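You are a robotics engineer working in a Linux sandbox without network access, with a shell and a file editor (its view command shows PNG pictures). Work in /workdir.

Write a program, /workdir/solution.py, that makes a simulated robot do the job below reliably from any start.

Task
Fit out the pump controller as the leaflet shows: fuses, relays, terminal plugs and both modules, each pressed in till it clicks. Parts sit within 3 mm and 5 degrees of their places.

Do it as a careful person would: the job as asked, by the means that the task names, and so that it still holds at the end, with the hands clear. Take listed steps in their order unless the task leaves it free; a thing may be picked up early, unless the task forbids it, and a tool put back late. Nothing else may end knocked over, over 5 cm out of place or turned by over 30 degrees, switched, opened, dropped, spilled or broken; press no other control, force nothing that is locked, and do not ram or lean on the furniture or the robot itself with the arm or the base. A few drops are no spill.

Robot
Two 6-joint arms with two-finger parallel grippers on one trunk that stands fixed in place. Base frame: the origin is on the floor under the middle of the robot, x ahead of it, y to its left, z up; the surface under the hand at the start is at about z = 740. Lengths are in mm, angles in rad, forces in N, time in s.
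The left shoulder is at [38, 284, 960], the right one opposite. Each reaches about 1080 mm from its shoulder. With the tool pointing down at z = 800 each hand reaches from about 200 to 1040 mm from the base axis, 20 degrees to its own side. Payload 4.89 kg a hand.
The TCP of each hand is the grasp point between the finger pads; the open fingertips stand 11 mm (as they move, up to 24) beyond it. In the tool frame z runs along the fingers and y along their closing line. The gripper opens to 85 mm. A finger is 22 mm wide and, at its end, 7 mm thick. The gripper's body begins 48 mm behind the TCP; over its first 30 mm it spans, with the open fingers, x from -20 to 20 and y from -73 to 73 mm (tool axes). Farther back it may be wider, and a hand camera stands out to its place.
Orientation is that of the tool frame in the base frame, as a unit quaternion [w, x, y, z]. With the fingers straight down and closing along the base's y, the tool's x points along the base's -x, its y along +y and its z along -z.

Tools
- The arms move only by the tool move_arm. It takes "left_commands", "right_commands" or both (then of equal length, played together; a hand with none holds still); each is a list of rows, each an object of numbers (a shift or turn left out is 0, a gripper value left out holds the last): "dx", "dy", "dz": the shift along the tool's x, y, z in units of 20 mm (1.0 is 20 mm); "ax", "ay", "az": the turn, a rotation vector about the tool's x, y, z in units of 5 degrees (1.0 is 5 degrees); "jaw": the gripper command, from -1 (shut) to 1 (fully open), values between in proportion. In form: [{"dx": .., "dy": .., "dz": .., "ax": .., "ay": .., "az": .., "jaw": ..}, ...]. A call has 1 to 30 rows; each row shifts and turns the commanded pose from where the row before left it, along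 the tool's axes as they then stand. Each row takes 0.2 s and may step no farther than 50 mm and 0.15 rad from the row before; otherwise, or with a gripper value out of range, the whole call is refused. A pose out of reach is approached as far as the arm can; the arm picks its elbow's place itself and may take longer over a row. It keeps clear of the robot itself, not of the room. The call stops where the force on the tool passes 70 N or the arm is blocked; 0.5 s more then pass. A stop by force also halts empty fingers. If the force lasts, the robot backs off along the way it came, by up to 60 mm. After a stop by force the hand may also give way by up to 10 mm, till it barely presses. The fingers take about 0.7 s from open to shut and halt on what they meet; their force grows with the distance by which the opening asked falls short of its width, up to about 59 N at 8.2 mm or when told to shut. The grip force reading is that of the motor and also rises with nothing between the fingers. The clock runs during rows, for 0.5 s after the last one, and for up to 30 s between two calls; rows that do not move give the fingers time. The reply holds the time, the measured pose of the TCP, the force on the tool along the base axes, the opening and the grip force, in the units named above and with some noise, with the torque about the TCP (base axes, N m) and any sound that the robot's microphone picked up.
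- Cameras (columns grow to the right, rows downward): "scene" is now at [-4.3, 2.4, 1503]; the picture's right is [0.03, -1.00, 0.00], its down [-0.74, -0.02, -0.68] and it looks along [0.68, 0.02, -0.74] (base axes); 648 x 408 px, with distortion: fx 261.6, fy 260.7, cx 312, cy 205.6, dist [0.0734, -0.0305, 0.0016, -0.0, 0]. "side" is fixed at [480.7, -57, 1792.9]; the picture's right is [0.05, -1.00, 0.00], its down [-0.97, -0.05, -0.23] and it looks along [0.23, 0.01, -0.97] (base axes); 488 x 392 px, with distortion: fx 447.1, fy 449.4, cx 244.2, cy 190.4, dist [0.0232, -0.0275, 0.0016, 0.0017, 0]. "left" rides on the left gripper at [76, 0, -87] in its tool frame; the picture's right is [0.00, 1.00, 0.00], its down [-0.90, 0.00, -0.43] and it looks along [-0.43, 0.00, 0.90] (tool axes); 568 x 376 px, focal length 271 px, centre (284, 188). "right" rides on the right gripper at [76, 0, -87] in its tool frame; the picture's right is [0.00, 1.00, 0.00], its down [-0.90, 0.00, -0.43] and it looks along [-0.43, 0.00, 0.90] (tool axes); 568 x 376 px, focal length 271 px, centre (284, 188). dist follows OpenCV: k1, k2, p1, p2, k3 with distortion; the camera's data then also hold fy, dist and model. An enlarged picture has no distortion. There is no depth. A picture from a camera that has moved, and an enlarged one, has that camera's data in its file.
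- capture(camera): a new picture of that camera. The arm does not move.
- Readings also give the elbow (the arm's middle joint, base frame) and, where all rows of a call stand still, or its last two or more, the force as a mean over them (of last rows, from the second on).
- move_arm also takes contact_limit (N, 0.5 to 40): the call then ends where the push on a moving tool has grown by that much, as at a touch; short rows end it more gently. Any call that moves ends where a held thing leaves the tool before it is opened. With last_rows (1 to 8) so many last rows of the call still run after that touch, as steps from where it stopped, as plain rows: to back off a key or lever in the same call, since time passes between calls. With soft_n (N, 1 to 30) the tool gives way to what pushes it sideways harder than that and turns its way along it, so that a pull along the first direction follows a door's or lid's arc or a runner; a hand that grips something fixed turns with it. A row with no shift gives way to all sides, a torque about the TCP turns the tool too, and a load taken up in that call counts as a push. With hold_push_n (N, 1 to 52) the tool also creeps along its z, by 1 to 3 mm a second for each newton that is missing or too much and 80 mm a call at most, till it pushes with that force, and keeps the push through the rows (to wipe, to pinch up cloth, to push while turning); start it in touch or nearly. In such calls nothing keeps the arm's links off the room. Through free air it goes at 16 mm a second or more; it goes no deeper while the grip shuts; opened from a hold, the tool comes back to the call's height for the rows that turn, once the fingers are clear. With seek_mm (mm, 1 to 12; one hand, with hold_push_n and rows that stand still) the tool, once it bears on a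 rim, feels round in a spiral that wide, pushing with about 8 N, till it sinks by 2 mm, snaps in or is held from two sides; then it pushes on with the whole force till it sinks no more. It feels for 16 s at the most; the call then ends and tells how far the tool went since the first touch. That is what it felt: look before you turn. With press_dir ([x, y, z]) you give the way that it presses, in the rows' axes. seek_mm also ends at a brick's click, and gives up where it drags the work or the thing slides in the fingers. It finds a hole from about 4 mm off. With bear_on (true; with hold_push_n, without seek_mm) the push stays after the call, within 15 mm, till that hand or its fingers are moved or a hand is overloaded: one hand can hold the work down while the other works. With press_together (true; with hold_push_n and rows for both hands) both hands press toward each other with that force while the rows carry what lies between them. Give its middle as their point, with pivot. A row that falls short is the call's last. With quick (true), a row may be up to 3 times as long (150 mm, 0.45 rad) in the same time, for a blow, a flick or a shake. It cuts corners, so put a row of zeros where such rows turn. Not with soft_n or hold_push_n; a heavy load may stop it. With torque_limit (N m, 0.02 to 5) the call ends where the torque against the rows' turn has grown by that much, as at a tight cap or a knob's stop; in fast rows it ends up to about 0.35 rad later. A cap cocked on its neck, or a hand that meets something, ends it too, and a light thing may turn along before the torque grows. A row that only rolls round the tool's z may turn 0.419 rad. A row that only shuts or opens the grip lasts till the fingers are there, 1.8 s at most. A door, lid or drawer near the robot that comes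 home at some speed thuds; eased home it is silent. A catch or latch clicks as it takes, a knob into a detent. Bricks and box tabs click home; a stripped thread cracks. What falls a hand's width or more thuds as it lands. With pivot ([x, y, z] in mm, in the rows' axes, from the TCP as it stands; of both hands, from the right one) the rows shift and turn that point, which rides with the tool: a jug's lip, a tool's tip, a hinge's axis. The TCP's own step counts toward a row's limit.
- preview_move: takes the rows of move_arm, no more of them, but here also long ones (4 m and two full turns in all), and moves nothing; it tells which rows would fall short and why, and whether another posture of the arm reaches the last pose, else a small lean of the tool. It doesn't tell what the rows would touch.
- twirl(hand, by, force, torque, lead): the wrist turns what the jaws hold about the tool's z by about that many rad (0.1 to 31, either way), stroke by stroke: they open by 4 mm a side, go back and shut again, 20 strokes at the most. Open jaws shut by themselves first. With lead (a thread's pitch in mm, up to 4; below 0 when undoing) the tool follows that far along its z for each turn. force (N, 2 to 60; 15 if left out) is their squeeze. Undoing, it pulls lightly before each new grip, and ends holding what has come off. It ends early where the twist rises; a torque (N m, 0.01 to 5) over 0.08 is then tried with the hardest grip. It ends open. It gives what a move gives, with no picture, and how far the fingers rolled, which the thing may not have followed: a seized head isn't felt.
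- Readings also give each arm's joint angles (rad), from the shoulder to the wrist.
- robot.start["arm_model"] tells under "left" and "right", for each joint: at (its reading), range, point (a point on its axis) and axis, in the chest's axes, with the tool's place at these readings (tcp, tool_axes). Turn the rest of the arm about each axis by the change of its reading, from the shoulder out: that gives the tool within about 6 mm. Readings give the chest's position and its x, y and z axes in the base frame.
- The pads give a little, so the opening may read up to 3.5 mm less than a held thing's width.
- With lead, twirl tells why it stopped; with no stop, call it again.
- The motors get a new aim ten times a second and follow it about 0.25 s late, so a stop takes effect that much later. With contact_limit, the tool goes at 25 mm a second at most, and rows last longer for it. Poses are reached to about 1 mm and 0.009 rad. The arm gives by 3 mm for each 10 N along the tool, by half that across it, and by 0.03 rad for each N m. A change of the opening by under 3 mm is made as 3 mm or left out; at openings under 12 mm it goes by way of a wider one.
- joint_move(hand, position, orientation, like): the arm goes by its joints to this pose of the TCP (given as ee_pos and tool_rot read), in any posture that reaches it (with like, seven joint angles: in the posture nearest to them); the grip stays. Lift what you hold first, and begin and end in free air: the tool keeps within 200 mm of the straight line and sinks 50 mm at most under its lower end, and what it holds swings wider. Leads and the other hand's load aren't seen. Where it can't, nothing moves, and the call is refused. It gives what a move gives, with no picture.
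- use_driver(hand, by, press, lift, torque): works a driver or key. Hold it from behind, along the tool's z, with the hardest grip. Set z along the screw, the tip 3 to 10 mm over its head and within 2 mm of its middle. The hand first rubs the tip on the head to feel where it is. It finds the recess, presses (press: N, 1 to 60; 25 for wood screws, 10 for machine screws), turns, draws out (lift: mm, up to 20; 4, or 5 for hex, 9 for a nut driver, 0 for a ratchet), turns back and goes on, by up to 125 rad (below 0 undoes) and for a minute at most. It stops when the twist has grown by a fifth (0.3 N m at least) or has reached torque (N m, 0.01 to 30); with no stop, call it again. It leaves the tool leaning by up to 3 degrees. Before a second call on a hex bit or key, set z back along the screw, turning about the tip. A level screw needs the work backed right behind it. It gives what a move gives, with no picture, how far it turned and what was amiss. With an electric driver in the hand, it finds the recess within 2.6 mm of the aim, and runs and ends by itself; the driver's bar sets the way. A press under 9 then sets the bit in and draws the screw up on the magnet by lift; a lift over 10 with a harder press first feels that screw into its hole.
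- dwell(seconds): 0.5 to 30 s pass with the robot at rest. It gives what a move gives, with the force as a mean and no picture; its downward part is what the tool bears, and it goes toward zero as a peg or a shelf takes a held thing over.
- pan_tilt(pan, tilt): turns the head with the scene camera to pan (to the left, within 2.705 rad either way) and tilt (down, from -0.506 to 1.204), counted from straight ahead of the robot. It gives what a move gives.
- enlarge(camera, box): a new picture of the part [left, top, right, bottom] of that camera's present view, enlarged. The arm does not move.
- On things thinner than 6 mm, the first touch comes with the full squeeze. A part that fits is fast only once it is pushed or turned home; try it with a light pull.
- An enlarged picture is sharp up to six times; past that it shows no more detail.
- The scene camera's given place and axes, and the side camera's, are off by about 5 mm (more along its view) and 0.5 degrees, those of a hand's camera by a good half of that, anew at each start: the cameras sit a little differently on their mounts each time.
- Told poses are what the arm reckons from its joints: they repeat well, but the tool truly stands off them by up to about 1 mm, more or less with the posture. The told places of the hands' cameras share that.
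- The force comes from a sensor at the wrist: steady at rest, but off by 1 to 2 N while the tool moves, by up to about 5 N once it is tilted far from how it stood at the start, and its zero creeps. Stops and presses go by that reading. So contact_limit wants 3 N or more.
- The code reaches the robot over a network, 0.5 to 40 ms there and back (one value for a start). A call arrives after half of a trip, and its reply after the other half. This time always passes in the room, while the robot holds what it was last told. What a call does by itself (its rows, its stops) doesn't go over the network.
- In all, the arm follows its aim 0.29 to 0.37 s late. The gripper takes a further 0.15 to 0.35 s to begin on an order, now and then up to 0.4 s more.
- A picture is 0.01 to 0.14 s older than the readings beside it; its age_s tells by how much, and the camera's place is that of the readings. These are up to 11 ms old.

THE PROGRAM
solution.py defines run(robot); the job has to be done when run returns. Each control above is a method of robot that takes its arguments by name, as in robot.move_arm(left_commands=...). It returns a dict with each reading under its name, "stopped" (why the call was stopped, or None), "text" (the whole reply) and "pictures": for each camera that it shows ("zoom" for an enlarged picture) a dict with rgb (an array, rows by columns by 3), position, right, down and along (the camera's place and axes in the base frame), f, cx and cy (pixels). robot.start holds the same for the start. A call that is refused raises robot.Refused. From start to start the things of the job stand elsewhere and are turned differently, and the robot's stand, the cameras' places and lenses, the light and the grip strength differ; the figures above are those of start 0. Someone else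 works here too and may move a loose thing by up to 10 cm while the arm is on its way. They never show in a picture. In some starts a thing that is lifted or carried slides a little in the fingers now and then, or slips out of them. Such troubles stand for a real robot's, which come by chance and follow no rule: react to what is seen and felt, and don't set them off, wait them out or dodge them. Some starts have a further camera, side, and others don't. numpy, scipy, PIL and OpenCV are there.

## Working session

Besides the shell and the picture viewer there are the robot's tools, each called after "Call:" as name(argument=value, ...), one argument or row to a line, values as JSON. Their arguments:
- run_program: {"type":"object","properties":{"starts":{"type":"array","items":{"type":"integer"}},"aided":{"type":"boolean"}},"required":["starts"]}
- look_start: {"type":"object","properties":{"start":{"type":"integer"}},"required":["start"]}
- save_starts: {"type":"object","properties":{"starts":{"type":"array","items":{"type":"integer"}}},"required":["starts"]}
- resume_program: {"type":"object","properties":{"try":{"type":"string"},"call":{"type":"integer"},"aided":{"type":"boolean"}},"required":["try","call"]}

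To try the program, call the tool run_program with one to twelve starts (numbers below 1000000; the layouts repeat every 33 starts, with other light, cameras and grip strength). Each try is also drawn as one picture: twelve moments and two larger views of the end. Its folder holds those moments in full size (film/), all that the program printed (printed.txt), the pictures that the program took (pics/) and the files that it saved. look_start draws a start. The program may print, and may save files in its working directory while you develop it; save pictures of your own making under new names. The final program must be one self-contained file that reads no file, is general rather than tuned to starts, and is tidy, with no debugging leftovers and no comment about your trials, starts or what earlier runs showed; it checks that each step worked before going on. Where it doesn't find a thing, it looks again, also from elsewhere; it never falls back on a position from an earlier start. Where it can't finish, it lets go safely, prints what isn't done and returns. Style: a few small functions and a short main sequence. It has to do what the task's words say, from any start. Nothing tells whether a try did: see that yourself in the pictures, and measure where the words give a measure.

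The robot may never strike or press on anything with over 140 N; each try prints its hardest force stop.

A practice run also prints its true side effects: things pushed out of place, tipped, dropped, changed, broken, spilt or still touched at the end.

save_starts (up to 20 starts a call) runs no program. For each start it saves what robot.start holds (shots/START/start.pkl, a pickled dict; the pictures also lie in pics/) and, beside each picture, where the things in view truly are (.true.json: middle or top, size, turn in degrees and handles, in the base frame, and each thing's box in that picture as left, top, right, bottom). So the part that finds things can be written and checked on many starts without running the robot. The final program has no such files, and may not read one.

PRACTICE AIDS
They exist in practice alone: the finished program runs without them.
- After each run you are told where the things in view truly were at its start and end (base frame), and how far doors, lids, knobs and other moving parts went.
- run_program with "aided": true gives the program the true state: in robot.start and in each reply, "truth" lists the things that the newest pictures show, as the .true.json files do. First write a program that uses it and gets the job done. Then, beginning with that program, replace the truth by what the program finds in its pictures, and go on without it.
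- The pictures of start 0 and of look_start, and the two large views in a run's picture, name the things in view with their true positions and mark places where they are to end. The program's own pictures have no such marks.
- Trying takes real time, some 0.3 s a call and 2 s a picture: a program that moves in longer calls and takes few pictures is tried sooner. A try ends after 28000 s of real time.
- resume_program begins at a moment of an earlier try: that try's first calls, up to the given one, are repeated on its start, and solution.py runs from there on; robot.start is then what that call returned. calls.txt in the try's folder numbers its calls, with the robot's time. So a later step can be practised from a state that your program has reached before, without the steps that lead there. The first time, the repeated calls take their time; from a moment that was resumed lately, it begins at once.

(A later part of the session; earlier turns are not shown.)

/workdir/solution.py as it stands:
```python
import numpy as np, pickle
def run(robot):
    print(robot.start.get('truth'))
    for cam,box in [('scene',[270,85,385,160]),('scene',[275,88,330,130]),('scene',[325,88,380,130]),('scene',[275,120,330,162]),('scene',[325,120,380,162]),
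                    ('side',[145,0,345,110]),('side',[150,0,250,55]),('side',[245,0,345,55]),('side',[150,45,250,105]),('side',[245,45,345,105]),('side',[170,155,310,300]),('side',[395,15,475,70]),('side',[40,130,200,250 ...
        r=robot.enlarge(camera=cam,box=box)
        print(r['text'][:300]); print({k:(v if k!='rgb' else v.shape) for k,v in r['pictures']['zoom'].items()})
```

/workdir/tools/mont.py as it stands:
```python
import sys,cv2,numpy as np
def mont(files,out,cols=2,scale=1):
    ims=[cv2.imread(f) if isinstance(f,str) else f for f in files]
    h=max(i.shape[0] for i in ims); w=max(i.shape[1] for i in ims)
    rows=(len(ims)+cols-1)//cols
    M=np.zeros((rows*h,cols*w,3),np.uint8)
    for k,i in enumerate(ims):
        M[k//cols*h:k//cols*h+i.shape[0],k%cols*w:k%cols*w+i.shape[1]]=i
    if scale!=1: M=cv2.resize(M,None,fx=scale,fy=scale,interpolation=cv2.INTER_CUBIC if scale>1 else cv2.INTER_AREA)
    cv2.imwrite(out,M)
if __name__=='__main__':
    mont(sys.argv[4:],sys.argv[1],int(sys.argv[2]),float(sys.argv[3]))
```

View /tmp/m.png

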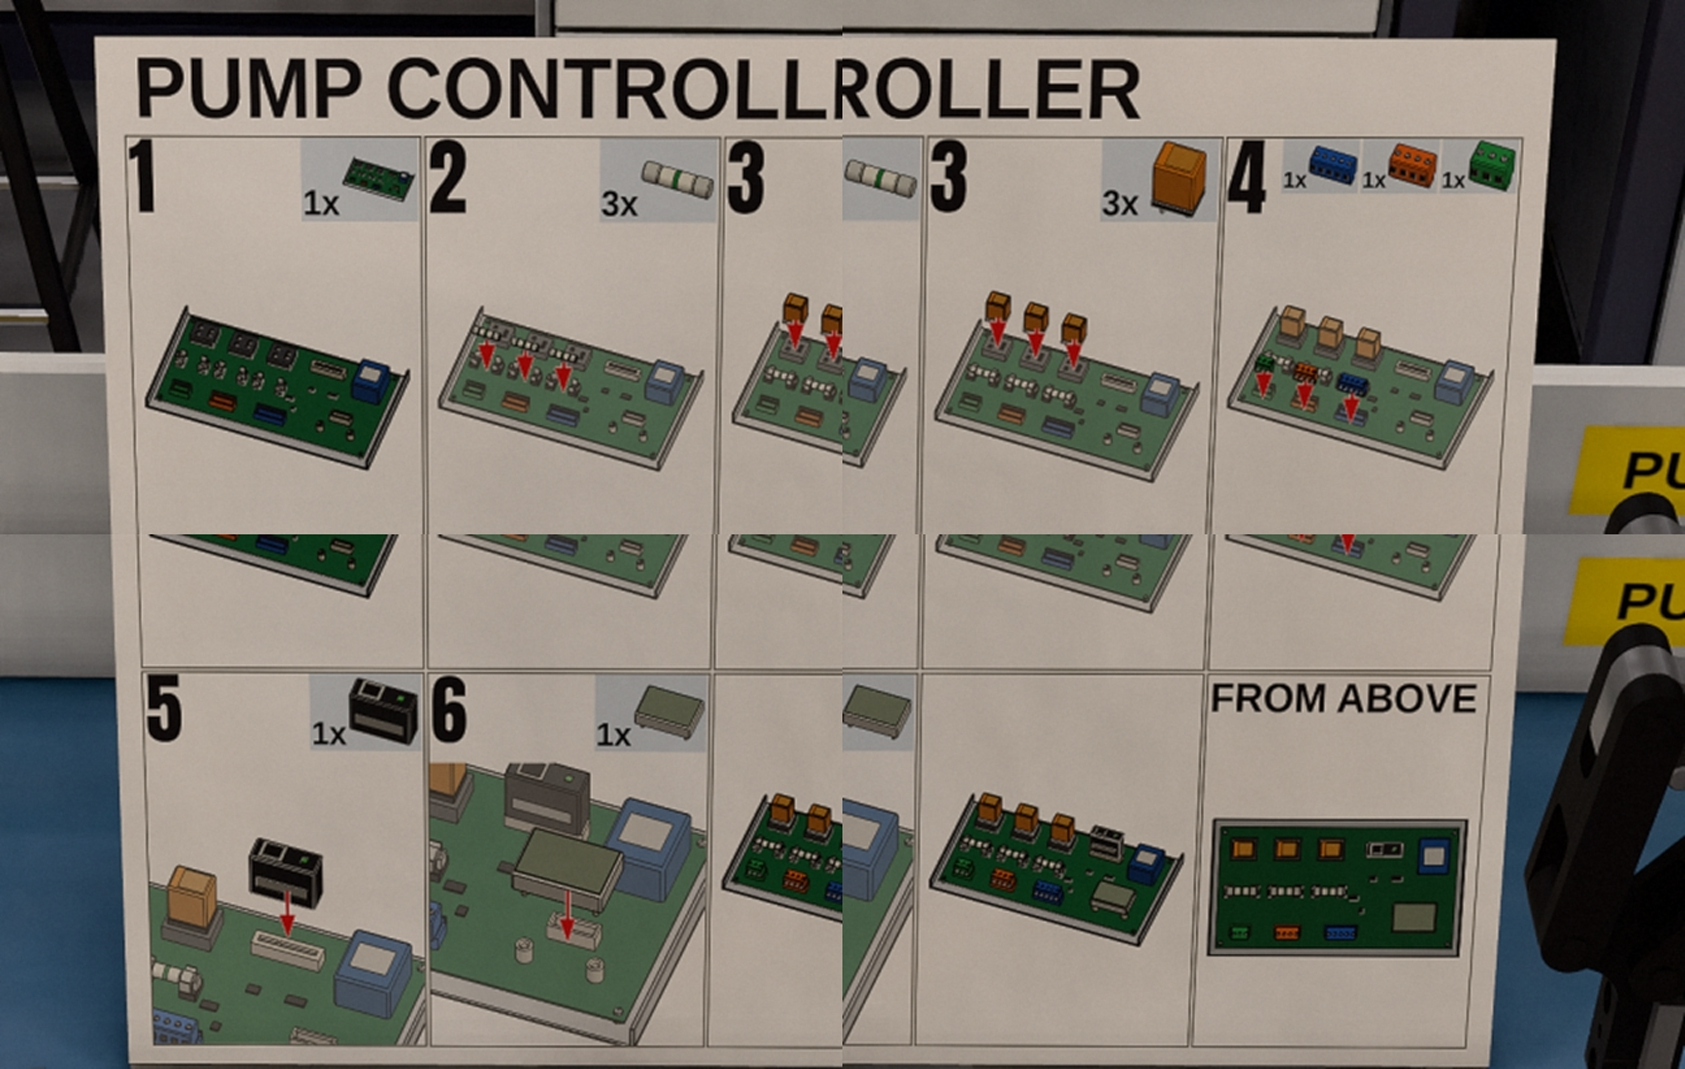

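View /tmp/m2.png

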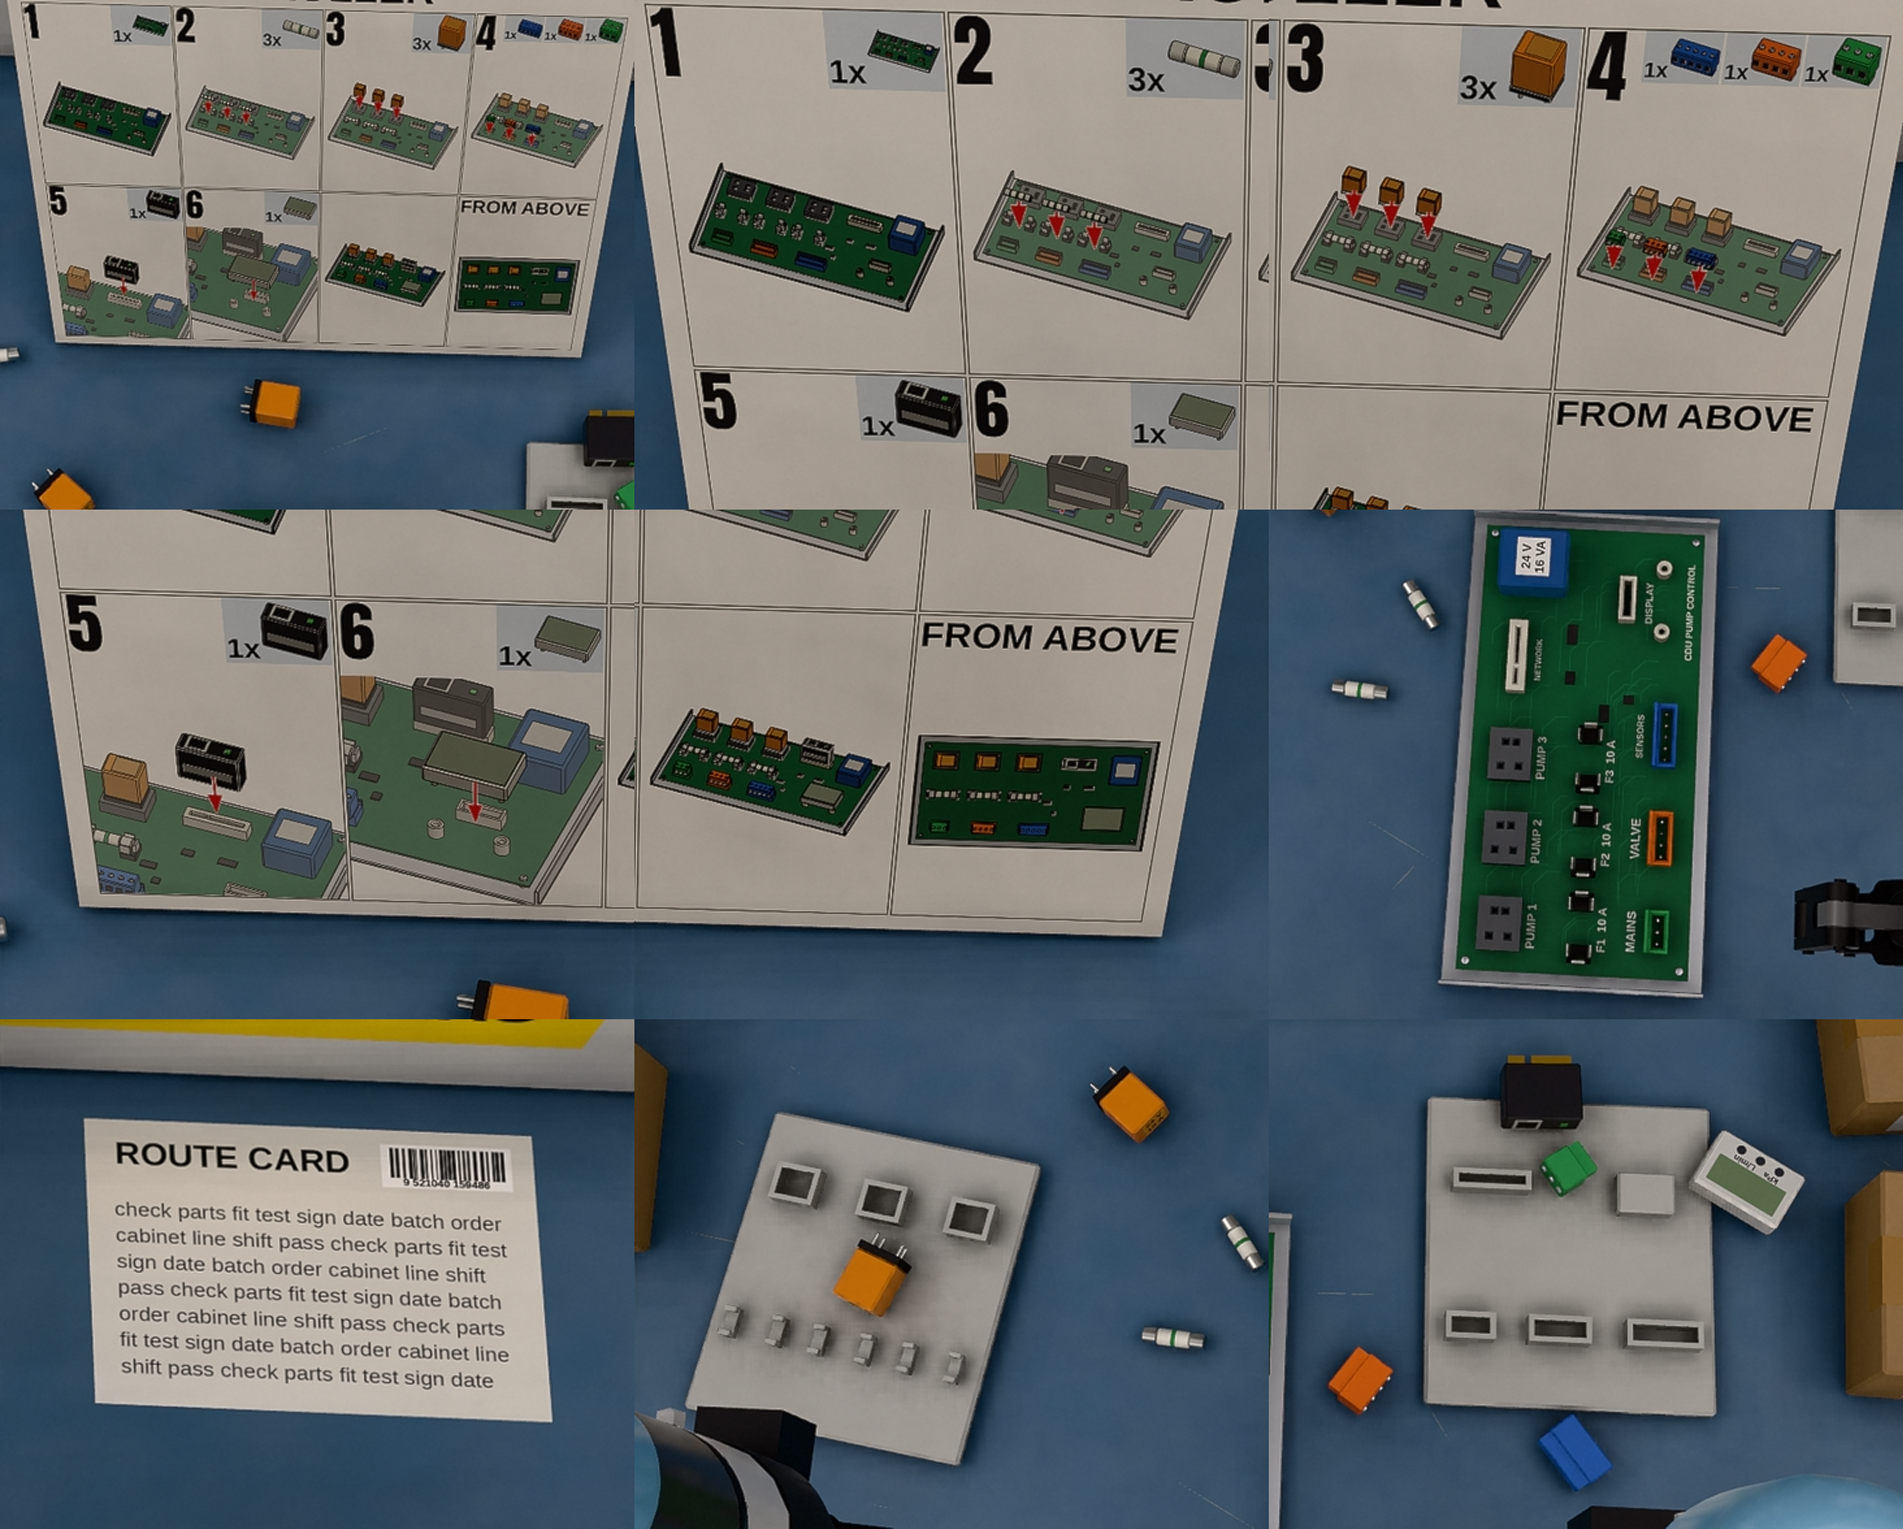

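```bash
cd /workdir; cat > tools/truth.py <<'E'
import json,glob,pickle
def truth(s):
    th={}
    for f in glob.glob(f'/workdir/shots/{s}/pics/*.true.json'):
        for t in json.load(open(f))['things']:
            t.pop('box',None)
            th[(t['name'],tuple(t['centre']))]=t
    return [th[k] for k in sorted(th)]
E
cat > /tmp/a.py <<'E'
import sys; sys.path.insert(0,'tools')
from truth import *
import numpy as np
T={s:truth(s) for s in range(33)}
f=lambda t:f"{[int(x) for x in t['centre']]} y{int(t['yaw'])} t{t['tilt']}"
for s in T:
    g=lambda n:[t for t in T[s] if t['name']==n]
    print(s,'C',f(g('pump controller')[0]),'| D',[f(t) for t in g('display module')],'| N',[f(t) for t in g('network module')],'R',[(t['tilt'],int(t['centre'][2])-740) for t in g('pump relay')],'P',[(int(t['size'][0]),t['tilt'],int(t['centre'][2])-740) for t in g('terminal plug')],'F',[(int(t['centre'][2])-740) for t in g('pump fuse')])
for n in ['pump fuse','pump relay','terminal plug','network module','display module']:
    c=np.array([t['centre'] for s in T for t in T[s] if t['name']==n]); print(n,len(c),c.min(0),c.max(0))
print(set(t['name'] for s in T for t in T[s]))
E
python3 /tmp/a.py; ls shots/*/pics/000_side.png | wc -l
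```

```text
0 C [653, -34, 762] y0 t0 | D ['[846, -388, 753] y60 t1'] | N ['[898, -266, 759] y-88 t90'] R [(90, 21), (90, 11), (90, 11)] P [(38, 90, 8), (30, 90, 8), (23, 90, 18)] F [5, 5, 5]
1 C [782, 51, 762] y-89 t0 | D ['[844, -213, 755] y-178 t17'] | N ['[907, 35, 749] y102 t90'] R [(90, 11), (90, 11), (90, 14)] P [(23, 90, 8), (38, 90, 8), (30, 48, 9)] F [5, 15, 5]
2 C [665, 9, 762] y152 t0 | D ['[918, -337, 757] y-101 t55'] | N ['[811, -226, 759] y-103 t90'] R [(90, 21), (90, 21), (90, 11)] P [(23, 90, 8), (30, 90, 8), (38, 90, 8)] F [5, 15, 5]
3 C [761, 161, 762] y-167 t0 | D ['[654, -148, 755] y52 t17'] | N ['[621, -66, 749] y81 t90'] R [(90, 21), (90, 16), (108, 18)] P [(23, 90, 8), (38, 90, 8), (30, 90, 8)] F [5, 15, 5]
4 C [708, -52, 762] y176 t0 | D ['[885, -328, 760] y40 t19'] | N ['[938, -204, 749] y146 t90'] R [(90, 11), (90, 21), (90, 11)] P [(23, 90, 8), (30, 48, 9), (38, 90, 18)] F [5, 5, 5]
5 C [707, 95, 762] y-1 t0 | D ['[772, -45, 751] y88 t5'] | N ['[756, -240, 761] y-97 t96'] R [(90, 11), (72, 15), (90, 11)] P [(30, 90, 18), (23, 99, 10), (38, 90, 8)] F [5, 5, 5]
6 C [840, 50, 762] y-90 t0 | D ['[652, -232, 759] y-109 t90'] | N ['[661, -320, 755] y-162 t94'] R [(90, 11), (90, 11), (90, 11)] P [(30, 90, 18), (38, 90, 8), (23, 90, 8)] F [5, 5, 12]
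7 C [790, 0, 762] y-90 t0 | D ['[740, -397, 755] y146 t17'] | N ['[909, -63, 749] y-122 t90'] R [(90, 11), (90, 11), (90, 11)] P [(38, 90, 8), (23, 90, 8), (30, 90, 8)] F [5, 5, 5]
8 C [700, -24, 762] y-172 t0 | D ['[882, -317, 755] y-135 t17'] | N ['[671, -380, 755] y-57 t107'] R [(90, 21), (90, 11), (90, 11)] P [(38, 90, 18), (30, 90, 8), (23, 90, 8)] F [5, 15, 5]
9 C [749, -28, 762] y-7 t0 | D ['[803, -381, 751] y-87 t5'] | N ['[971, -252, 749] y-33 t90'] R [(90, 11), (90, 11), (73, 15)] P [(38, 90, 8), (23, 90, 18), (30, 180, 12)] F [5, 5, 5]
10 C [791, 4, 762] y-96 t0 | D ['[901, -396, 751] y-168 t5'] | N ['[932, -278, 749] y-83 t90'] R [(90, 11), (90, 21), (90, 11)] P [(23, 90, 8), (38, 90, 8), (30, 90, 8)] F [5, 5, 5]
11 C [796, -41, 762] y-88 t0 | D ['[658, -120, 751] y92 t5'] | N ['[832, -304, 753] y-79 t73'] R [(90, 11), (90, 11), (90, 21)] P [(23, 90, 8), (38, 90, 8), (30, 90, 8)] F [5, 5, 5]
12 C [641, 55, 762] y-10 t0 | D ['[652, -179, 751] y98 t5'] | N ['[908, -24, 749] y133 t90'] R [(90, 11), (90, 21), (90, 21)] P [(38, 90, 8), (30, 90, 8), (23, 90, 8)] F [5, 15, 5]
13 C [840, 0, 762] y-90 t0 | D ['[719, -330, 752] y150 t5'] | N ['[927, -244, 759] y37 t90'] R [(90, 11), (90, 11), (90, 11)] P [(38, 90, 8), (23, 90, 8), (30, 90, 8)] F [5, 5, 5]
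14 C [780, 101, 762] y-97 t0 | D ['[824, -194, 761] y-177 t5'] | N ['[745, -287, 755] y-78 t105'] R [(108, 17), (96, 13), (90, 11)] P [(23, 90, 8), (30, 90, 8), (38, 90, 8)] F [5, 15, 15]
15 C [688, -3, 762] y67 t0 | D ['[981, -218, 751] y-77 t5'] | N ['[906, -147, 749] y118 t90'] R [(90, 11), (90, 21), (90, 11)] P [(38, 108, 14), (23, 90, 8), (30, 90, 8)] F [5, 5, 5]
16 C [700, -34, 762] y-171 t0 | D ['[811, -211, 752] y-26 t7'] | N ['[710, -414, 753] y-163 t71'] R [(90, 11), (90, 21), (96, 23)] P [(38, 90, 18), (30, 90, 8), (23, 90, 18)] F [22, 15, 5]
17 C [813, 102, 762] y-89 t0 | D ['[652, -276, 751] y92 t5'] | N ['[950, -212, 755] y17 t93'] R [(90, 11), (90, 21), (90, 11)] P [(23, 90, 8), (38, 90, 18), (30, 90, 8)] F [5, 5, 5]
18 C [728, -41, 762] y5 t0 | D ['[785, -219, 763] y171 t2'] | N ['[713, -351, 759] y-90 t90'] R [(90, 11), (90, 11), (90, 21)] P [(30, 90, 8), (38, 90, 8), (23, 90, 11)] F [5, 5, 5]
19 C [696, 14, 762] y24 t0 | D ['[811, -341, 751] y-177 t6'] | N ['[650, -344, 749] y-37 t90'] R [(90, 11), (90, 11), (90, 11)] P [(23, 90, 18), (38, 93, 15), (30, 90, 8)] F [15, 5, 5]
20 C [790, 50, 762] y-90 t0 | D ['[745, -352, 751] y-173 t5'] | N ['[690, -157, 759] y69 t90'] R [(107, 17), (90, 11), (90, 11)] P [(38, 90, 8), (30, 90, 8), (23, 90, 8)] F [5, 5, 5]
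21 C [669, 112, 762] y178 t0 | D ['[749, -190, 762] y-169 t10'] | N ['[795, -271, 754] y-8 t90'] R [(90, 11), (90, 11), (90, 11)] P [(23, 90, 18), (38, 90, 8), (30, 90, 8)] F [15, 5, 5]
22 C [790, 150, 762] y-90 t0 | D ['[697, -71, 757] y-71 t168'] | N ['[693, -251, 749] y-157 t90'] R [(90, 11), (90, 21), (90, 11)] P [(30, 90, 8), (38, 90, 18), (23, 90, 11)] F [5, 5, 15]
23 C [840, 50, 762] y-90 t0 | D ['[740, -313, 755] y170 t26'] | N ['[717, -224, 749] y127 t90'] R [(90, 11), (90, 21), (90, 11)] P [(38, 90, 8), (30, 90, 18), (23, 90, 8)] F [5, 5, 15]
24 C [790, 50, 762] y-90 t0 | D ['[656, -138, 751] y-146 t5'] | N ['[657, -365, 755] y-33 t107'] R [(90, 11), (90, 11), (90, 21)] P [(38, 90, 18), (30, 90, 8), (23, 90, 8)] F [5, 5, 5]
25 C [716, 70, 762] y-156 t0 | D ['[755, -235, 763] y-132 t6'] | N ['[653, -188, 755] y-36 t107'] R [(90, 21), (90, 11), (90, 11)] P [(30, 90, 8), (38, 90, 18), (23, 90, 18)] F [15, 5, 5]
26 C [736, 17, 762] y4 t0 | D ['[913, -133, 755] y-6 t28'] | N ['[653, -228, 749] y-34 t90'] R [(90, 11), (90, 11), (97, 17)] P [(23, 90, 8), (38, 90, 8), (30, 102, 21)] F [5, 15, 5]
27 C [790, 0, 762] y-90 t0 | D ['[868, -324, 751] y-154 t5'] | N ['[937, -181, 749] y-29 t90'] R [(90, 11), (90, 21), (90, 11)] P [(30, 90, 8), (23, 90, 8), (38, 76, 14)] F [5, 15, 5]
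28 C [778, 79, 762] y-91 t0 | D ['[574, -234, 755] y163 t17'] | N ['[935, 78, 749] y-124 t90'] R [(90, 14), (90, 21), (90, 11)] P [(23, 90, 8), (38, 90, 8), (30, 90, 18)] F [5, 5, 5]
29 C [790, 100, 762] y-90 t0 | D ['[806, -99, 755] y-2 t28'] | N ['[880, -167, 759] y-148 t90'] R [(90, 11), (90, 11), (90, 11)] P [(23, 90, 8), (30, 90, 8), (38, 90, 8)] F [5, 5, 5]
30 C [695, -58, 762] y-13 t0 | D ['[675, -378, 759] y-175 t90'] | N ['[854, -257, 761] y95 t94'] R [(90, 11), (90, 11), (90, 11)] P [(23, 90, 18), (30, 90, 8), (38, 90, 8)] F [5, 5, 15]
31 C [790, -50, 762] y-90 t0 | D ['[858, -441, 752] y13 t2'] | N ['[617, -317, 749] y-53 t90'] R [(101, 17), (90, 11), (90, 11)] P [(23, 90, 8), (38, 106, 22), (30, 90, 8)] F [15, 5, 5]
32 C [790, 100, 762] y-90 t0 | D ['[914, -133, 753] y41 t1'] | N ['[924, -41, 749] y55 t90'] R [(90, 11), (90, 11), (108, 17)] P [(23, 90, 8), (30, 48, 9), (38, 90, 8)] F [5, 5, 5]
pump fuse 99 [594.  18. 745.] [962. 509. 762.]
pump relay 99 [615. -28. 751.] [998. 557. 763.]
terminal plug 99 [ 614. -468.  748.] [964. 148. 762.]
network module 33 [ 617. -414.  749.] [971.  78. 761.]
display module 33 [ 574. -441.  751.] [981. -45. 763.]
{'terminal plug', 'pump relay', 'network module', 'pump controller', 'display module', 'stock carton', 'parts board', 'pump fuse'}
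33
```

```bash
cd /workdir; python3 - <<'E'
import sys; sys.path.insert(0,'tools')
from mont import *
import pickle
ims=[]
for s in range(1,13):
    d=pickle.load(open(f'shots/{s}/start.pkl','rb'))
    p=d['pictures']['side']
    print(s,p['position'],p['rgb'].shape,p['f'],d['pictures']['scene']['rgb'].shape,d['pictures']['scene']['f'],d['pictures']['left']['rgb'].shape,d['pictures']['left']['f'],d['left_ee_pos'],d['right_ee_pos'],d['chest position'])
    ims.append(p['rgb'][:330,:,::-1])
mont(ims,'/tmp/m.png',4,1)
E
```

```text
1 [ 240.3   80.7 2122.4] (392, 488, 3) 533.9 (408, 648, 3) 282.6 (376, 568, 3) 270.6 [516.6, 356.5, 996.2] [547.0, -120.2, 1013.4] [-0.1, 0.1, 959.9]
2 [ 568.4   33.2 1801.3] (392, 488, 3) 401.4 (408, 648, 3) 291.5 (376, 568, 3) 270.6 [509.2, 234.3, 1077.4] [651.4, -231.4, 1086.5] [0.0, 0.0, 959.9]
3 [ 792.3  140.2 1841.3] (392, 488, 3) 362.3 (408, 648, 3) 266.6 (376, 568, 3) 270.6 [508.3, 429.8, 1020.8] [642.3, -151.8, 1021.1] [0.0, -0.2, 959.9]
4 [ 348.1   36.  1767.5] (392, 488, 3) 533.9 (408, 648, 3) 263.4 (376, 568, 3) 270.6 [578.5, 256.2, 1053.3] [601.0, -236.1, 1011.4] [0.1, 0.0, 959.9]
5 [ 492.8 -107.2 1760. ] (392, 488, 3) 447.3 (408, 648, 3) 309.2 (376, 568, 3) 270.6 [629.4, 450.8, 1022.7] [553.4, -88.2, 1080.2] [-0.1, -0.2, 959.9]
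6 [ 835.4  -62.  1835.9] (392, 488, 3) 356.5 (408, 648, 3) 324.1 (376, 568, 3) 270.6 [576.9, 285.9, 1037.1] [519.6, -209.6, 1071.8] [-0.1, 0.0, 960.1]
7 [ 472.3  246.9 1801.4] (392, 488, 3) 387.7 (408, 648, 3) 332.9 (376, 568, 3) 270.6 [545.1, 352.9, 1044.4] [529.7, -183.3, 1079.8] [0.1, 0.2, 959.9]
8 [ 612.1  -57.7 1854.7] (392, 488, 3) 430.3 (408, 648, 3) 255.5 (376, 568, 3) 270.6 [646.8, 373.1, 1063.7] [591.2, -159.3, 1022.6] [-0.2, -0.1, 960.1]
9 [ 594.2  167.8 1813. ] (392, 488, 3) 398.0 (408, 648, 3) 312.9 (376, 568, 3) 270.6 [546.2, 233.1, 1051.1] [678.9, -272.3, 992.0] [0.2, 0.1, 959.9]
10 [ 502.    44.9 1864.2] (392, 488, 3) 405.1 (408, 648, 3) 317.9 (376, 568, 3) 270.6 [667.3, 360.4, 1056.6] [665.5, -269.6, 1044.8] [-0.0, -0.1, 960.1]
11 [ 543.3 -305.6 1812.9] (392, 488, 3) 400.2 (408, 648, 3) 273.1 (376, 568, 3) 270.6 [542.0, 142.9, 1091.3] [566.9, -243.7, 1042.3] [0.0, -0.0, 960.0]
12 [ 421.6  135.  2173. ] (392, 488, 3) 533.9 (408, 648, 3) 269.6 (376, 568, 3) 270.6 [634.7, 462.3, 1075.1] [658.1, -187.1, 1041.1] [0.0, -0.1, 960.1]
```

View /tmp/m.png

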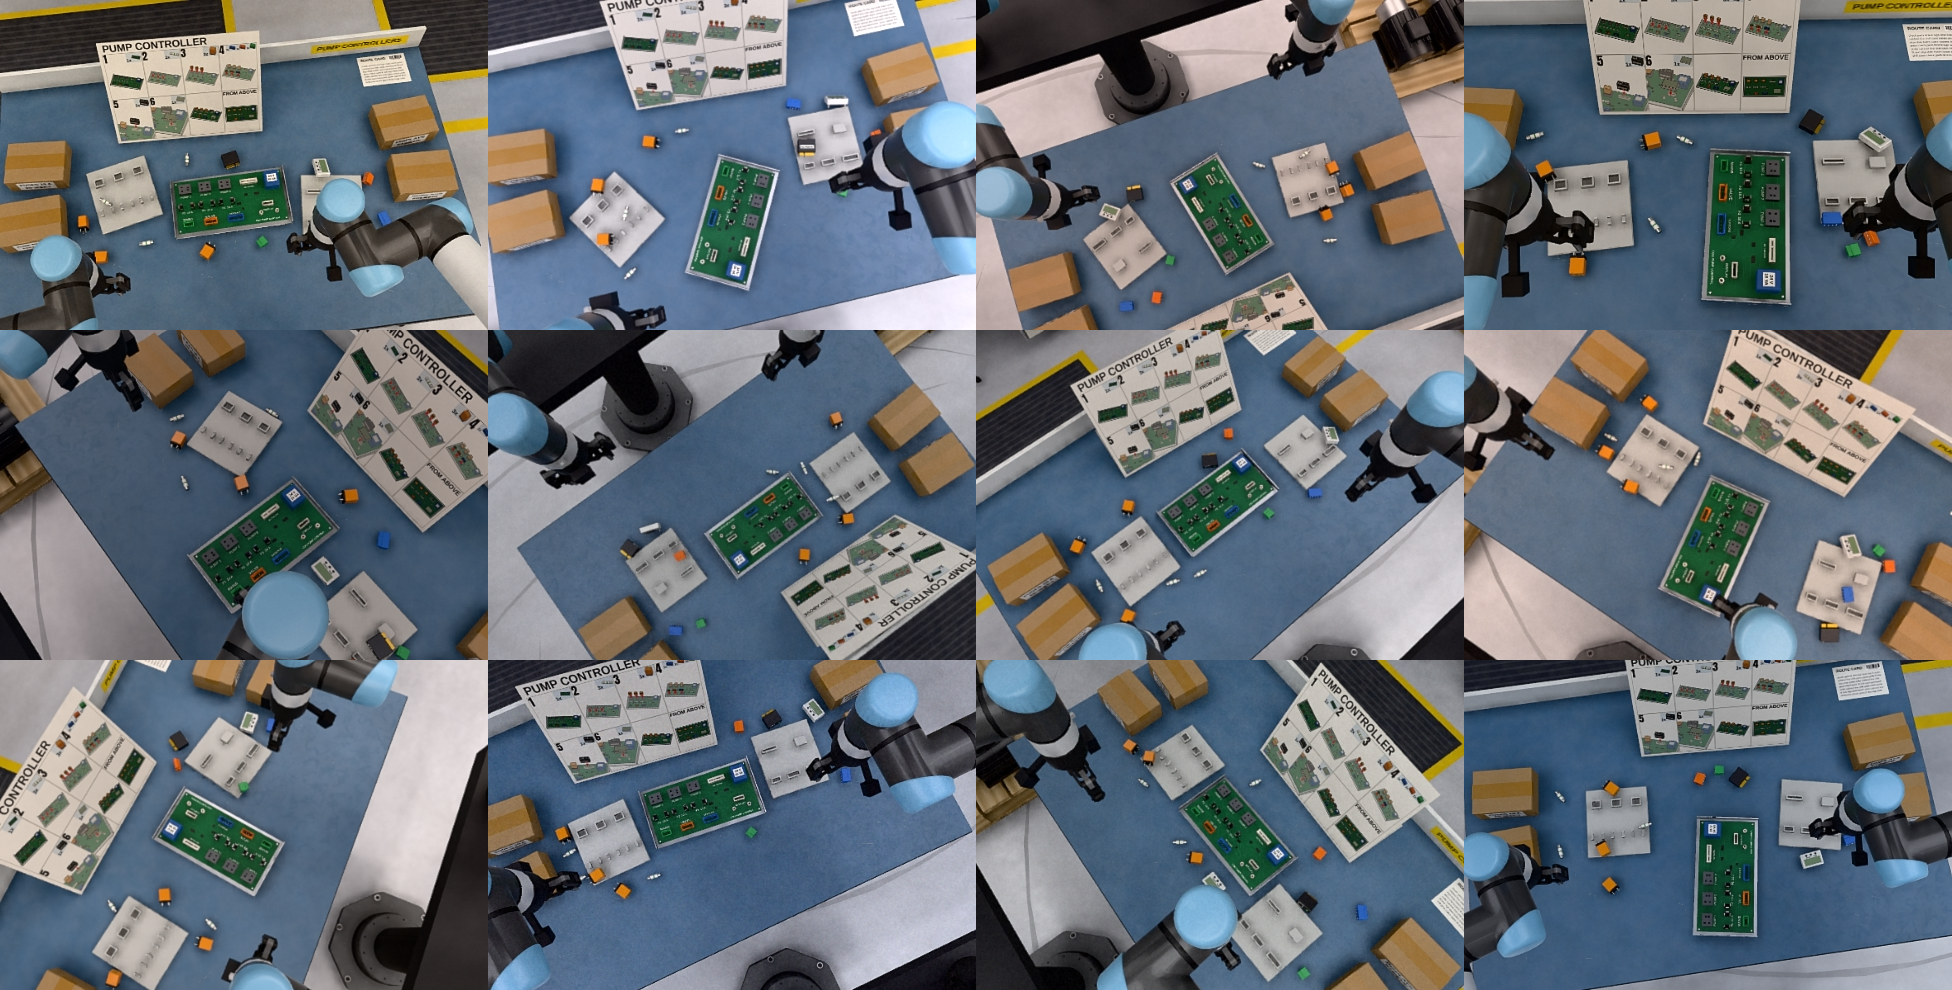

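```bash
cd /workdir; mkdir -p dev; cat > dev/base.py <<'E'
import numpy as np, cv2, time, pickle, os
from scipy.spatial.transform import Rotation as Rot
def pose(R=np.eye(3),p=(0,0,0)):
    T=np.eye(4);T[:3,:3]=R;T[:3,3]=p;return T
def rv(v): return Rot.from_rotvec(v).as_matrix()
def unit(v): v=np.asarray(v,float); return v/np.linalg.norm(v)
inv=np.linalg.inv
DOWN=np.diag([-1.,1,-1])
MIR=np.diag([1.,-1,1,1])
def ik(hand,T):
    if hand=='left': T=MIR@T@MIR
    x,z=T[:3,0],T[:3,2]
    W=T[:3,3]-242*z-np.array([60,-420,960.])
    r=np.hypot(W[0],W[1])
    if r<140: return None
    q0=np.arctan2(W[1],W[0])-np.arcsin(134/r)
    e=np.array([np.cos(q0),np.sin(q0),0]);n=np.array([-e[1],e[0],0])
    q5=np.arccos(z@n); a=unit(np.cross(z,n))
    P=W-100*a; u,v=P@e,P[2]
    c=(u*u+v*v-425**2-392**2)/(2*425*392)
    q3=np.arccos(np.clip(c,-1,1)); q1=np.arctan2(u,v)-np.arctan2(392*np.sin(q3),425+392*np.cos(q3))
    q4=q1+q3-np.arctan2(-a[2],a@e)
    q6=np.arctan2(np.cross(-a,x)@z,-a@x)
    return np.array([q0,q1,0,q3,q4,q5,q6])
class Bot:
    def __init__(s,robot): s.robot=robot; s.r=robot.start; s.shots=[]
    def T(s,h):
        w,x,y,z=s.r[h+'_tool_rot']; return pose(Rot.from_quat([x,y,z,w]).as_matrix(),s.r[h+'_ee_pos'])
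    def rows(s,A,path,jaw=None):
        out=[]
        for B in path:
            D=inv(A)@B; w=np.degrees(Rot.from_matrix(D[:3,:3]).as_rotvec())/5; d=D[:3,3]/20
            out.append(dict(zip(('dx','dy','dz','ax','ay','az'),map(float,[*d,*w]))))
            if jaw is not None: out[-1]['jaw']=float(np.clip(jaw/42.5-1,-1,1))
            A=B
        return out
    def path(s,h,A,B,step=40,turn=.13):
        ax=np.cross(A[:3,2],B[:3,2]); an=np.arctan2(np.linalg.norm(ax),A[:3,2]@B[:3,2]); ax=ax/(np.linalg.norm(ax)+1e-12)*an
        qa,qb=ik(h,A)[6],ik(h,B)[6]
        def at(t):
            T=pose(rv(ax*t)@A[:3,:3],A[:3,3]*(1-t)+B[:3,3]*t)
            return T@pose(rv([0,0,qa+(qb-qa)*t-ik(h,T)[6]]))
        n=max(1,int(np.ceil(np.linalg.norm(A[:3,3]-B[:3,3])/step)))
        while True:
            P=[at(t) for t in np.linspace(0,1,n+1)]
            m=max(Rot.from_matrix(a[:3,:3].T@b[:3,:3]).magnitude() for a,b in zip(P,P[1:]))
            if m<=turn: return P[1:]
            n=int(n*m/turn)+1
    def go(s,h,B,jaw=None,step=40,rest=1,**kw):
        A=s.T(h); rows=s.rows(A,s.path(h,A,B,step),jaw)+[{'dx':0}]*rest
        for i in range(0,len(rows),30):
            t=time.time()
            s.r=s.robot.move_arm(**{h+'_commands':rows[i:i+30]},**kw)
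            E=inv(B)@s.T(h)
            print('go',h,len(rows),'real %.1f'%(time.time()-t),'t',s.r['time'],'err',E[:3,3].round(1),np.degrees(Rot.from_matrix(E[:3,:3]).as_rotvec()).round(2),s.r['stopped'],'F',s.r[h+'_contact_force'],'op',s.r[h+'_opening'],s.r[h+'_grasp_force'],[l for l in s.r['text'].split('\n') if 'sound' in l or 'click' in l or 'heard' in l])
            if s.r['stopped']: break
        return s.r
    def jaw(s,h,w,n=4):
        s.r=s.robot.move_arm(**{h+'_commands':[{'jaw':float(np.clip(w/42.5-1,-1,1))}]*n})
        print('jaw',h,w,'op',s.r[h+'_opening'],s.r[h+'_grasp_force'],'F',s.r[h+'_contact_force'],s.r['stopped'])
    def shot(s,h,p=None,rad=40,tag=''):
        t=time.time()
        if p is None:
            r=s.robot.capture(camera=h); pic=r['pictures'][h]
        else:
            C=s.T(h)@CAM; c=(inv(C)@np.append(p,1))[:3]; u,v=270.6*c[:2]/c[2]+[284,188]; k=min(187,max(376/12,270.6*rad/c[2])); kx=k*568/376
            u=np.clip(u,kx,568-kx);v=np.clip(v,k,376-k)
            r=s.robot.enlarge(camera=h,box=[int(u-kx),int(v-k),int(u+kx),int(v+k)]); pic=r['pictures']['zoom']
        pic=dict(pic); pic.update(hand=h,tag=tag,T=s.T(h),Ts={k:s.T(k) for k in('left','right')},op={k:s.r[k+'_opening'] for k in('left','right')},truth=r.get('truth'))
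        s.shots.append(pic); print('shot',len(s.shots)-1,tag,'real %.1f'%(time.time()-t)); return pic
    def save(s): pickle.dump(s.shots,open('shots.pkl','wb'))
_a=np.radians(25.5)
CAM=pose(np.array([[0,1,0],[-np.cos(_a),0,-np.sin(_a)],[-np.sin(_a),0,np.cos(_a)]]).T,(76,0,-87))
def lookpose(p,yaw,tilt,dist,up=12):
    R=rv([0,0,np.radians(yaw)])@DOWN@rv([0,np.radians(tilt),0])
    q=(CAM@np.array([0,-dist*np.sin(np.radians(up)),dist*np.cos(np.radians(up)),1]))[:3]
    return pose(R,np.array(p)-R@q)
E
cat > dev/e1.py <<'E'
def run(robot):
    b=Bot(robot); print(os.getcwd(), os.cpu_count())
    for h in('left','right'): print(ik(h,b.T(h)).round(3),b.r[h+'_joint angles'])
    b.go('right',pose(DOWN,(450,-420,1000)))
    print(b.r['text'],list(b.r.keys()),list(b.r['pictures'].keys()),type(b.r['pictures']))
    for name,p in [('relay',(713,300,761)),('fuse',(685,120,745))]:
        for yaw in (-110,-20,70,140):
            T=lookpose(p,yaw,-10,200); print(ik('left',T).round(2))
            b.go('left',T); print(b.r['left_joint angles']); b.shot('left',p,32,name)
    b.shot('left',None,tag='wide')
    b.go('left',pose(DOWN,(450,420,1000)))
    for name,p in [('plug',(717,-162,748)),('disp',(846,-388,753))]:
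        for yaw in (-126,-36,54,144):
            T=lookpose(p,yaw,-10,200); print(ik('right',T).round(2))
            b.go('right',T); b.shot('right',p,25 if name=='plug' else 40,name)
    b.save()
E
cat dev/base.py dev/e1.py > solution.py
```

```text
(no output)
```

Call:
run_program(
  starts=[0],
  aided=true,
)

```text
start 0: the program ran to its end; ended at 50 s after 37 calls; force stops 0; side effects: none; picture: runs/004_start0/film.png
truly, at the start (base frame, mm): pump controller middle [653.0, -34.0, 762.0], turned 0.0 degrees; pump relay middle [713.0, 300.0, 761.0], turned -113.0 degrees; pump fuse middle [685.0, 120.0, 745.0], turned 85.0 degrees; pump relay middle [917.0, 3.0, 751.0], turned -7.0 degrees; pump fuse middle [746.0, 83.0, 745.0], turned 36.0 degrees; pump relay middle [832.0, 161.0, 751.0], turned -40.0 degrees; pump fuse middle [949.0, 225.0, 745.0], turned 101.0 degrees; terminal plug middle [850.0, -283.0, 758.0], turned -146.0 degrees; terminal plug middle [717.0, -162.0, 748.0], turned -36.0 degrees; terminal plug middle [679.0, -287.0, 748.0], turned 38.0 degrees; network module middle [898.0, -266.0, 759.0], turned -88.0 degrees; display module middle [846.0, -388.0, 753.0], turned 60.0 degrees; parts board middle [709.0, 310.0, 751.0], turned -99.0 degrees
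truly, at the end (base frame, mm): pump controller middle [653.0, -34.0, 762.0], turned 0.0 degrees; pump relay middle [713.0, 300.0, 761.0], turned -113.0 degrees; pump fuse middle [685.0, 120.0, 745.0], turned 85.0 degrees; pump relay middle [917.0, 3.0, 751.0], turned -7.0 degrees; pump fuse middle [746.0, 83.0, 745.0], turned 36.0 degrees; pump relay middle [832.0, 161.0, 751.0], turned -40.0 degrees; pump fuse middle [949.0, 225.0, 745.0], turned 101.0 degrees; terminal plug middle [850.0, -283.0, 758.0], turned -146.0 degrees; terminal plug middle [717.0, -162.0, 748.0], turned -36.0 degrees; terminal plug middle [679.0, -287.0, 748.0], turned 38.0 degrees; network module middle [898.0, -266.0, 759.0], turned -88.0 degrees; display module middle [846.0, -388.0, 753.0], turned 60.0 degrees; parts board middle [709.0, 310.0, 751.0], turned -99.0 degrees; parts board middle [800.0, -285.0, 751.0], turned -90.0 degrees; stock carton middle [780.0, -530.0, 770.0], turned -92.0 degrees; stock carton middle [950.0, -520.0, 770.0], turned -85.0 degrees
85.3 0.1 []
go left 40 real 0.8 t 12.3 err [182.5 -31.5 -48.2] [-1.18  7.07 71.48] None F [-0.8, -0.6, 0.8] op 85.3 0.1 []
[-0.061, 0.525, 0.0, 1.641, 2.206, 1.454, 3.063]
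shot 4 fuse real 0.4
[ 0.25  0.59  0.    1.63  2.39  1.55 -0.1 ]
go left 28 real 0.7 t 13.2 err [ 38.6 178.6 -22.9] [  8.27  -6.73 160.34] None F [-0.7, -0.6, 0.7] op 85.3 0.1 []
[-0.066, 0.525, 0.0, 1.642, 2.206, 1.445, 3.058]
shot 5 fuse real 0.5
[0.3  0.64 0.   1.5  2.14 1.75 1.52]
go left 16 real 0.6 t 14.0 err [-168.6   31.8   13.6] [ -11.44   15.4  -108.44] None F [-0.8, -0.5, 0.5] op 85.3 0.2 []
[-0.066, 0.525, 0.0, 1.642, 2.206, 1.445, 3.058]
shot 6 fuse real 0.5
[0.27 0.67 0.   1.38 1.89 1.64 2.72]
go left 7 real 0.5 t 14.8 err [ -82.6 -155.5   -1.4] [ -9.08  14.79 -38.25] None F [-0.5, -0.2, 0.3] op 85.3 0.0 []
[-0.065, 0.524, 0.0, 1.646, 2.208, 1.445, 3.06]
shot 7 fuse real 0.5
shot 8 wide real 0.5
go left 26 real 0.6 t 15.7 err [-264.  -121.3  128. ] [   4.47   10.91 -178.47] None F [-0.7, -0.1, 0.4] op 85.3 0.1 []
[0.21 0.69 0.   1.35 1.91 1.69 2.42]
go right 20 real 2.8 t 20.3 err [-0.5  2.2 -0.5] [ 0.19 -0.21  0.13] None F [-0.8, -0.6, 0.2] op 85.3 0.1 []
shot 9 plug real 0.8
[0.22 0.63 0.   1.53 2.28 1.7  0.84]
go right 14 real 2.2 t 23.8 err [ 0.3 -0.1 -0. ] [-0.35 -0.02  0.06] None F [0.1, -0.5, 0.6] op 85.3 0.1 []
shot 10 plug real 0.5
[ 0.15  0.61  0.    1.56  2.3   1.45 -0.78]
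go right 14 real 2.0 t 27.2 err [-0.1 -0.8 -0.2] [0.34 0.25 0.12] None F [0.3, 0.2, 0.2] op 85.3 0.1 []
shot 11 plug real 0.7
[ 0.15  0.67  0.    1.38  1.93  1.45 -2.37]
go right 14 real 2.1 t 30.7 err [-0.9 -0.4 -0.2] [ 0.12  0.06 -0.34] None F [-0.7, 0.3, -0.1] op 85.3 0.1 []
shot 12 plug real 0.5
[-0.1   0.87  0.    1.03  1.8   1.72  2.11]
go right 38 real 3.4 t 37.4 err [ 21.4 -47.6  -1.5] [  1.04   2.54 -50.74] None F [-0.6, 0.4, 0.2] op 85.3 0.1 []
go right 38 real 1.6 t 39.6 err [-0.7 -0.3  1.9] [ 0.4  -0.11  0.11] None F [-0.6, -0.1, 0.2] op 85.3 0.0 []
shot 13 disp real 0.5
[-0.11  0.78  0.    1.25  2.18  1.66  0.51]
go right 14 real 2.4 t 43.1 err [-0.6  0.3  0. ] [ 0.1  -0.05 -0.12] None F [0.2, -0.7, 0.7] op 85.3 0.1 []
shot 14 disp real 0.7
[-0.17  0.79  0.    1.22  2.09  1.41 -1.1 ]
go right 14 real 2.0 t 46.5 err [-0.   0.2  0.1] [-0.08 -0.22  0.  ] None F [-0.3, -0.1, 0.3] op 85.3 0.0 []
shot 15 disp real 0.5
[-0.15  0.88  0.    0.99  1.71  1.49 -2.67]
go right 14 real 2.0 t 50.0 err [0.1 0.4 0.4] [ 0.12 -0.05  0.13] None F [-0.7, 0.3, -0.1] op 85.3 0.0 []
shot 16 disp real 0.7
```

```bash
cd /workdir; d=$(ls -d runs/* | tail -1); ls $d; head -50 $d/printed.txt | cut -c1-500; head -5 $d/calls.txt | cut -c1-300; ls $d/pics | wc -l
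```

```text
calls.txt
film
film.png
pics
printed.txt
shots.pkl
solution.py
/workdir/runs/004_start0 2
[0.159 0.028 0.    1.841 1.87  1.571 0.159] [0.159, 0.028, 0.0, 1.841, 1.869, 1.571, 0.161]
[1.660e-01 1.000e-03 0.000e+00 1.699e+00 1.701e+00 1.571e+00 1.660e-01] [0.166, 0.002, 0.0, 1.698, 1.7, 1.571, 0.166]
go right 8 real 1.4 t 2.3 err [ 0.5 -0.1  0.4] [ 0.    0.   -0.23] None F [0.0, -0.3, 0.2] op 85.3 0.1 []
time: 2.3
left_ee_pos: [519.3, 210.4, 1027.4]
left_tool_rot: [0.0, 0.0, 1.0, 0.0]
left_contact_force: [0.1, 0.2, 0.1]
left_torque: [-0.02, 0.01, 0.0]
left_opening: 85.3
left_grasp_force: 0.0
left_joint angles: [0.159, 0.028, 0.0, 1.841, 1.869, 1.571, 0.161]
left_elbow: [70.8, 411.0, 1385.0]
right_ee_pos: [449.5, -420.1, 999.6]
right_tool_rot: [0.0, -0.002, 1.0, 0.0]
right_contact_force: [0.0, -0.3, 0.2]
right_torque: [0.04, 0.02, -0.01]
right_opening: 85.3
right_grasp_force: 0.1
right_joint angles: [-0.351, -0.248, 0.0, 2.157, 1.911, 1.571, -0.354]
right_elbow: [-35.0, -377.9, 1372.1]
right joints allow a turn about the tool's z of: [3.316, -2.618]
chest position: [0.0, 0.1, 960.1]
chest axes: [[1.0, -0.0001, 0.0], [0.0001, 1.0, 0.0], [0.0, 0.0, 1.0]]
head pan, tilt: [0.03, 0.827] ['stopped', 'text', 'time', 'left_ee_pos', 'left_tool_rot', 'left_contact_force', 'left_torque', 'left_opening', 'left_grasp_force', 'left_joint angles', 'left_elbow', 'right_ee_pos', 'right_tool_rot', 'right_contact_force', 'right_torque', 'right_opening', 'right_grasp_force', 'right_joint angles', 'right_elbow', "right joints allow a turn about the tool's z of", 'chest position', 'chest axes', 'head pan, tilt', 'truth', 'pictures'] [] <class 'dict'>
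[-0.07  0.55  0.    1.57  2.05  1.41 -1.99]
go left 17 real 2.5 t 6.3 err [-0.3 -0.  -0.1] [3.0000e-02 2.7000e-01 1.4008e+02] None F [-0.8, -0.7, 0.8] op 85.3 0.1 []
[-0.066, 0.55, 0.0, 1.573, 2.054, 1.41, 1.848]
shot 0 relay real 0.8
[-0.04  0.51  0.    1.71  2.38  1.5  -0.38]
go left 19 real 1.4 t 8.9 err [ 5.1 -3.6 -1.5] [  7.77  -6.04 160.9 ] None F [-1.0, -0.3, 0.2] op 85.3 0.1 []
[-0.058, 0.524, 0.0, 1.646, 2.217, 1.454, 3.06]
shot 1 relay real 0.4
[0.02 0.55 0.   1.62 2.22 1.74 1.24]
go left 16 real 0.5 t 9.8 err [12.6 -4.4 -2.7] [ -10.76   15.21 -107.93] None F [-0.9, -0.2, 0.2] op 85.3 0.0 []
[-0.059, 0.524, 0.0, 1.646, 2.217, 1.454, 3.056]
shot 2 relay real 0.3
[0.01 0.59 0.   1.49 1.94 1.68 2.46]
go left 7 real 0.5 t 10.6 err [14.5  0.5 -2.2] [ -8.47  14.97 -37.73] None F [-1.0, -0.3, 0.5] op 85.3 0.0 []
[-0.059, 0.524, 0.0, 1.646, 2.218, 1.454, 3.054]
shot 3 relay real 0.3
[ 0.21  0.62  0.    1.52  2.11  1.4  -1.72]
go left 40 real 0.6 t 11.5 err [181.2 -31.2 -47.9] [-1.18  7.07 71.48] None F [-0.8, -0.5, 0.5] op 85.3 0.1 []
go left 40 real 0.8 t 12.3 err [182.5 -31.5 -48.2] [-1.18  7.07 71.48] None F [-0.8, -0.6, 0.8] op 85.3 0.1 []
[-0.061, 0.525, 0.0, 1.641, 2.206, 1.454, 3.063]
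shot 4 fuse real 0.4
[ 0.25  0.59  0.    1.63  2.39  1.55 -0.1 ]
go left 28 real 0.7 t 13.2 err [ 38.6 178.6 -22.9] [  8.27  -6.73 160.34] None F [-0.7, -0.6, 0.7] op 85.3 0.1 []
[-0.066, 0.525, 0.0, 1.642, 2.206, 1.445, 3.058]
shot 5 fuse real 0.5
1 2.3 s move_arm
2 6.3 s move_arm
3 6.3 s enlarge
4 8.9 s move_arm
5 8.9 s enlarge
42
```

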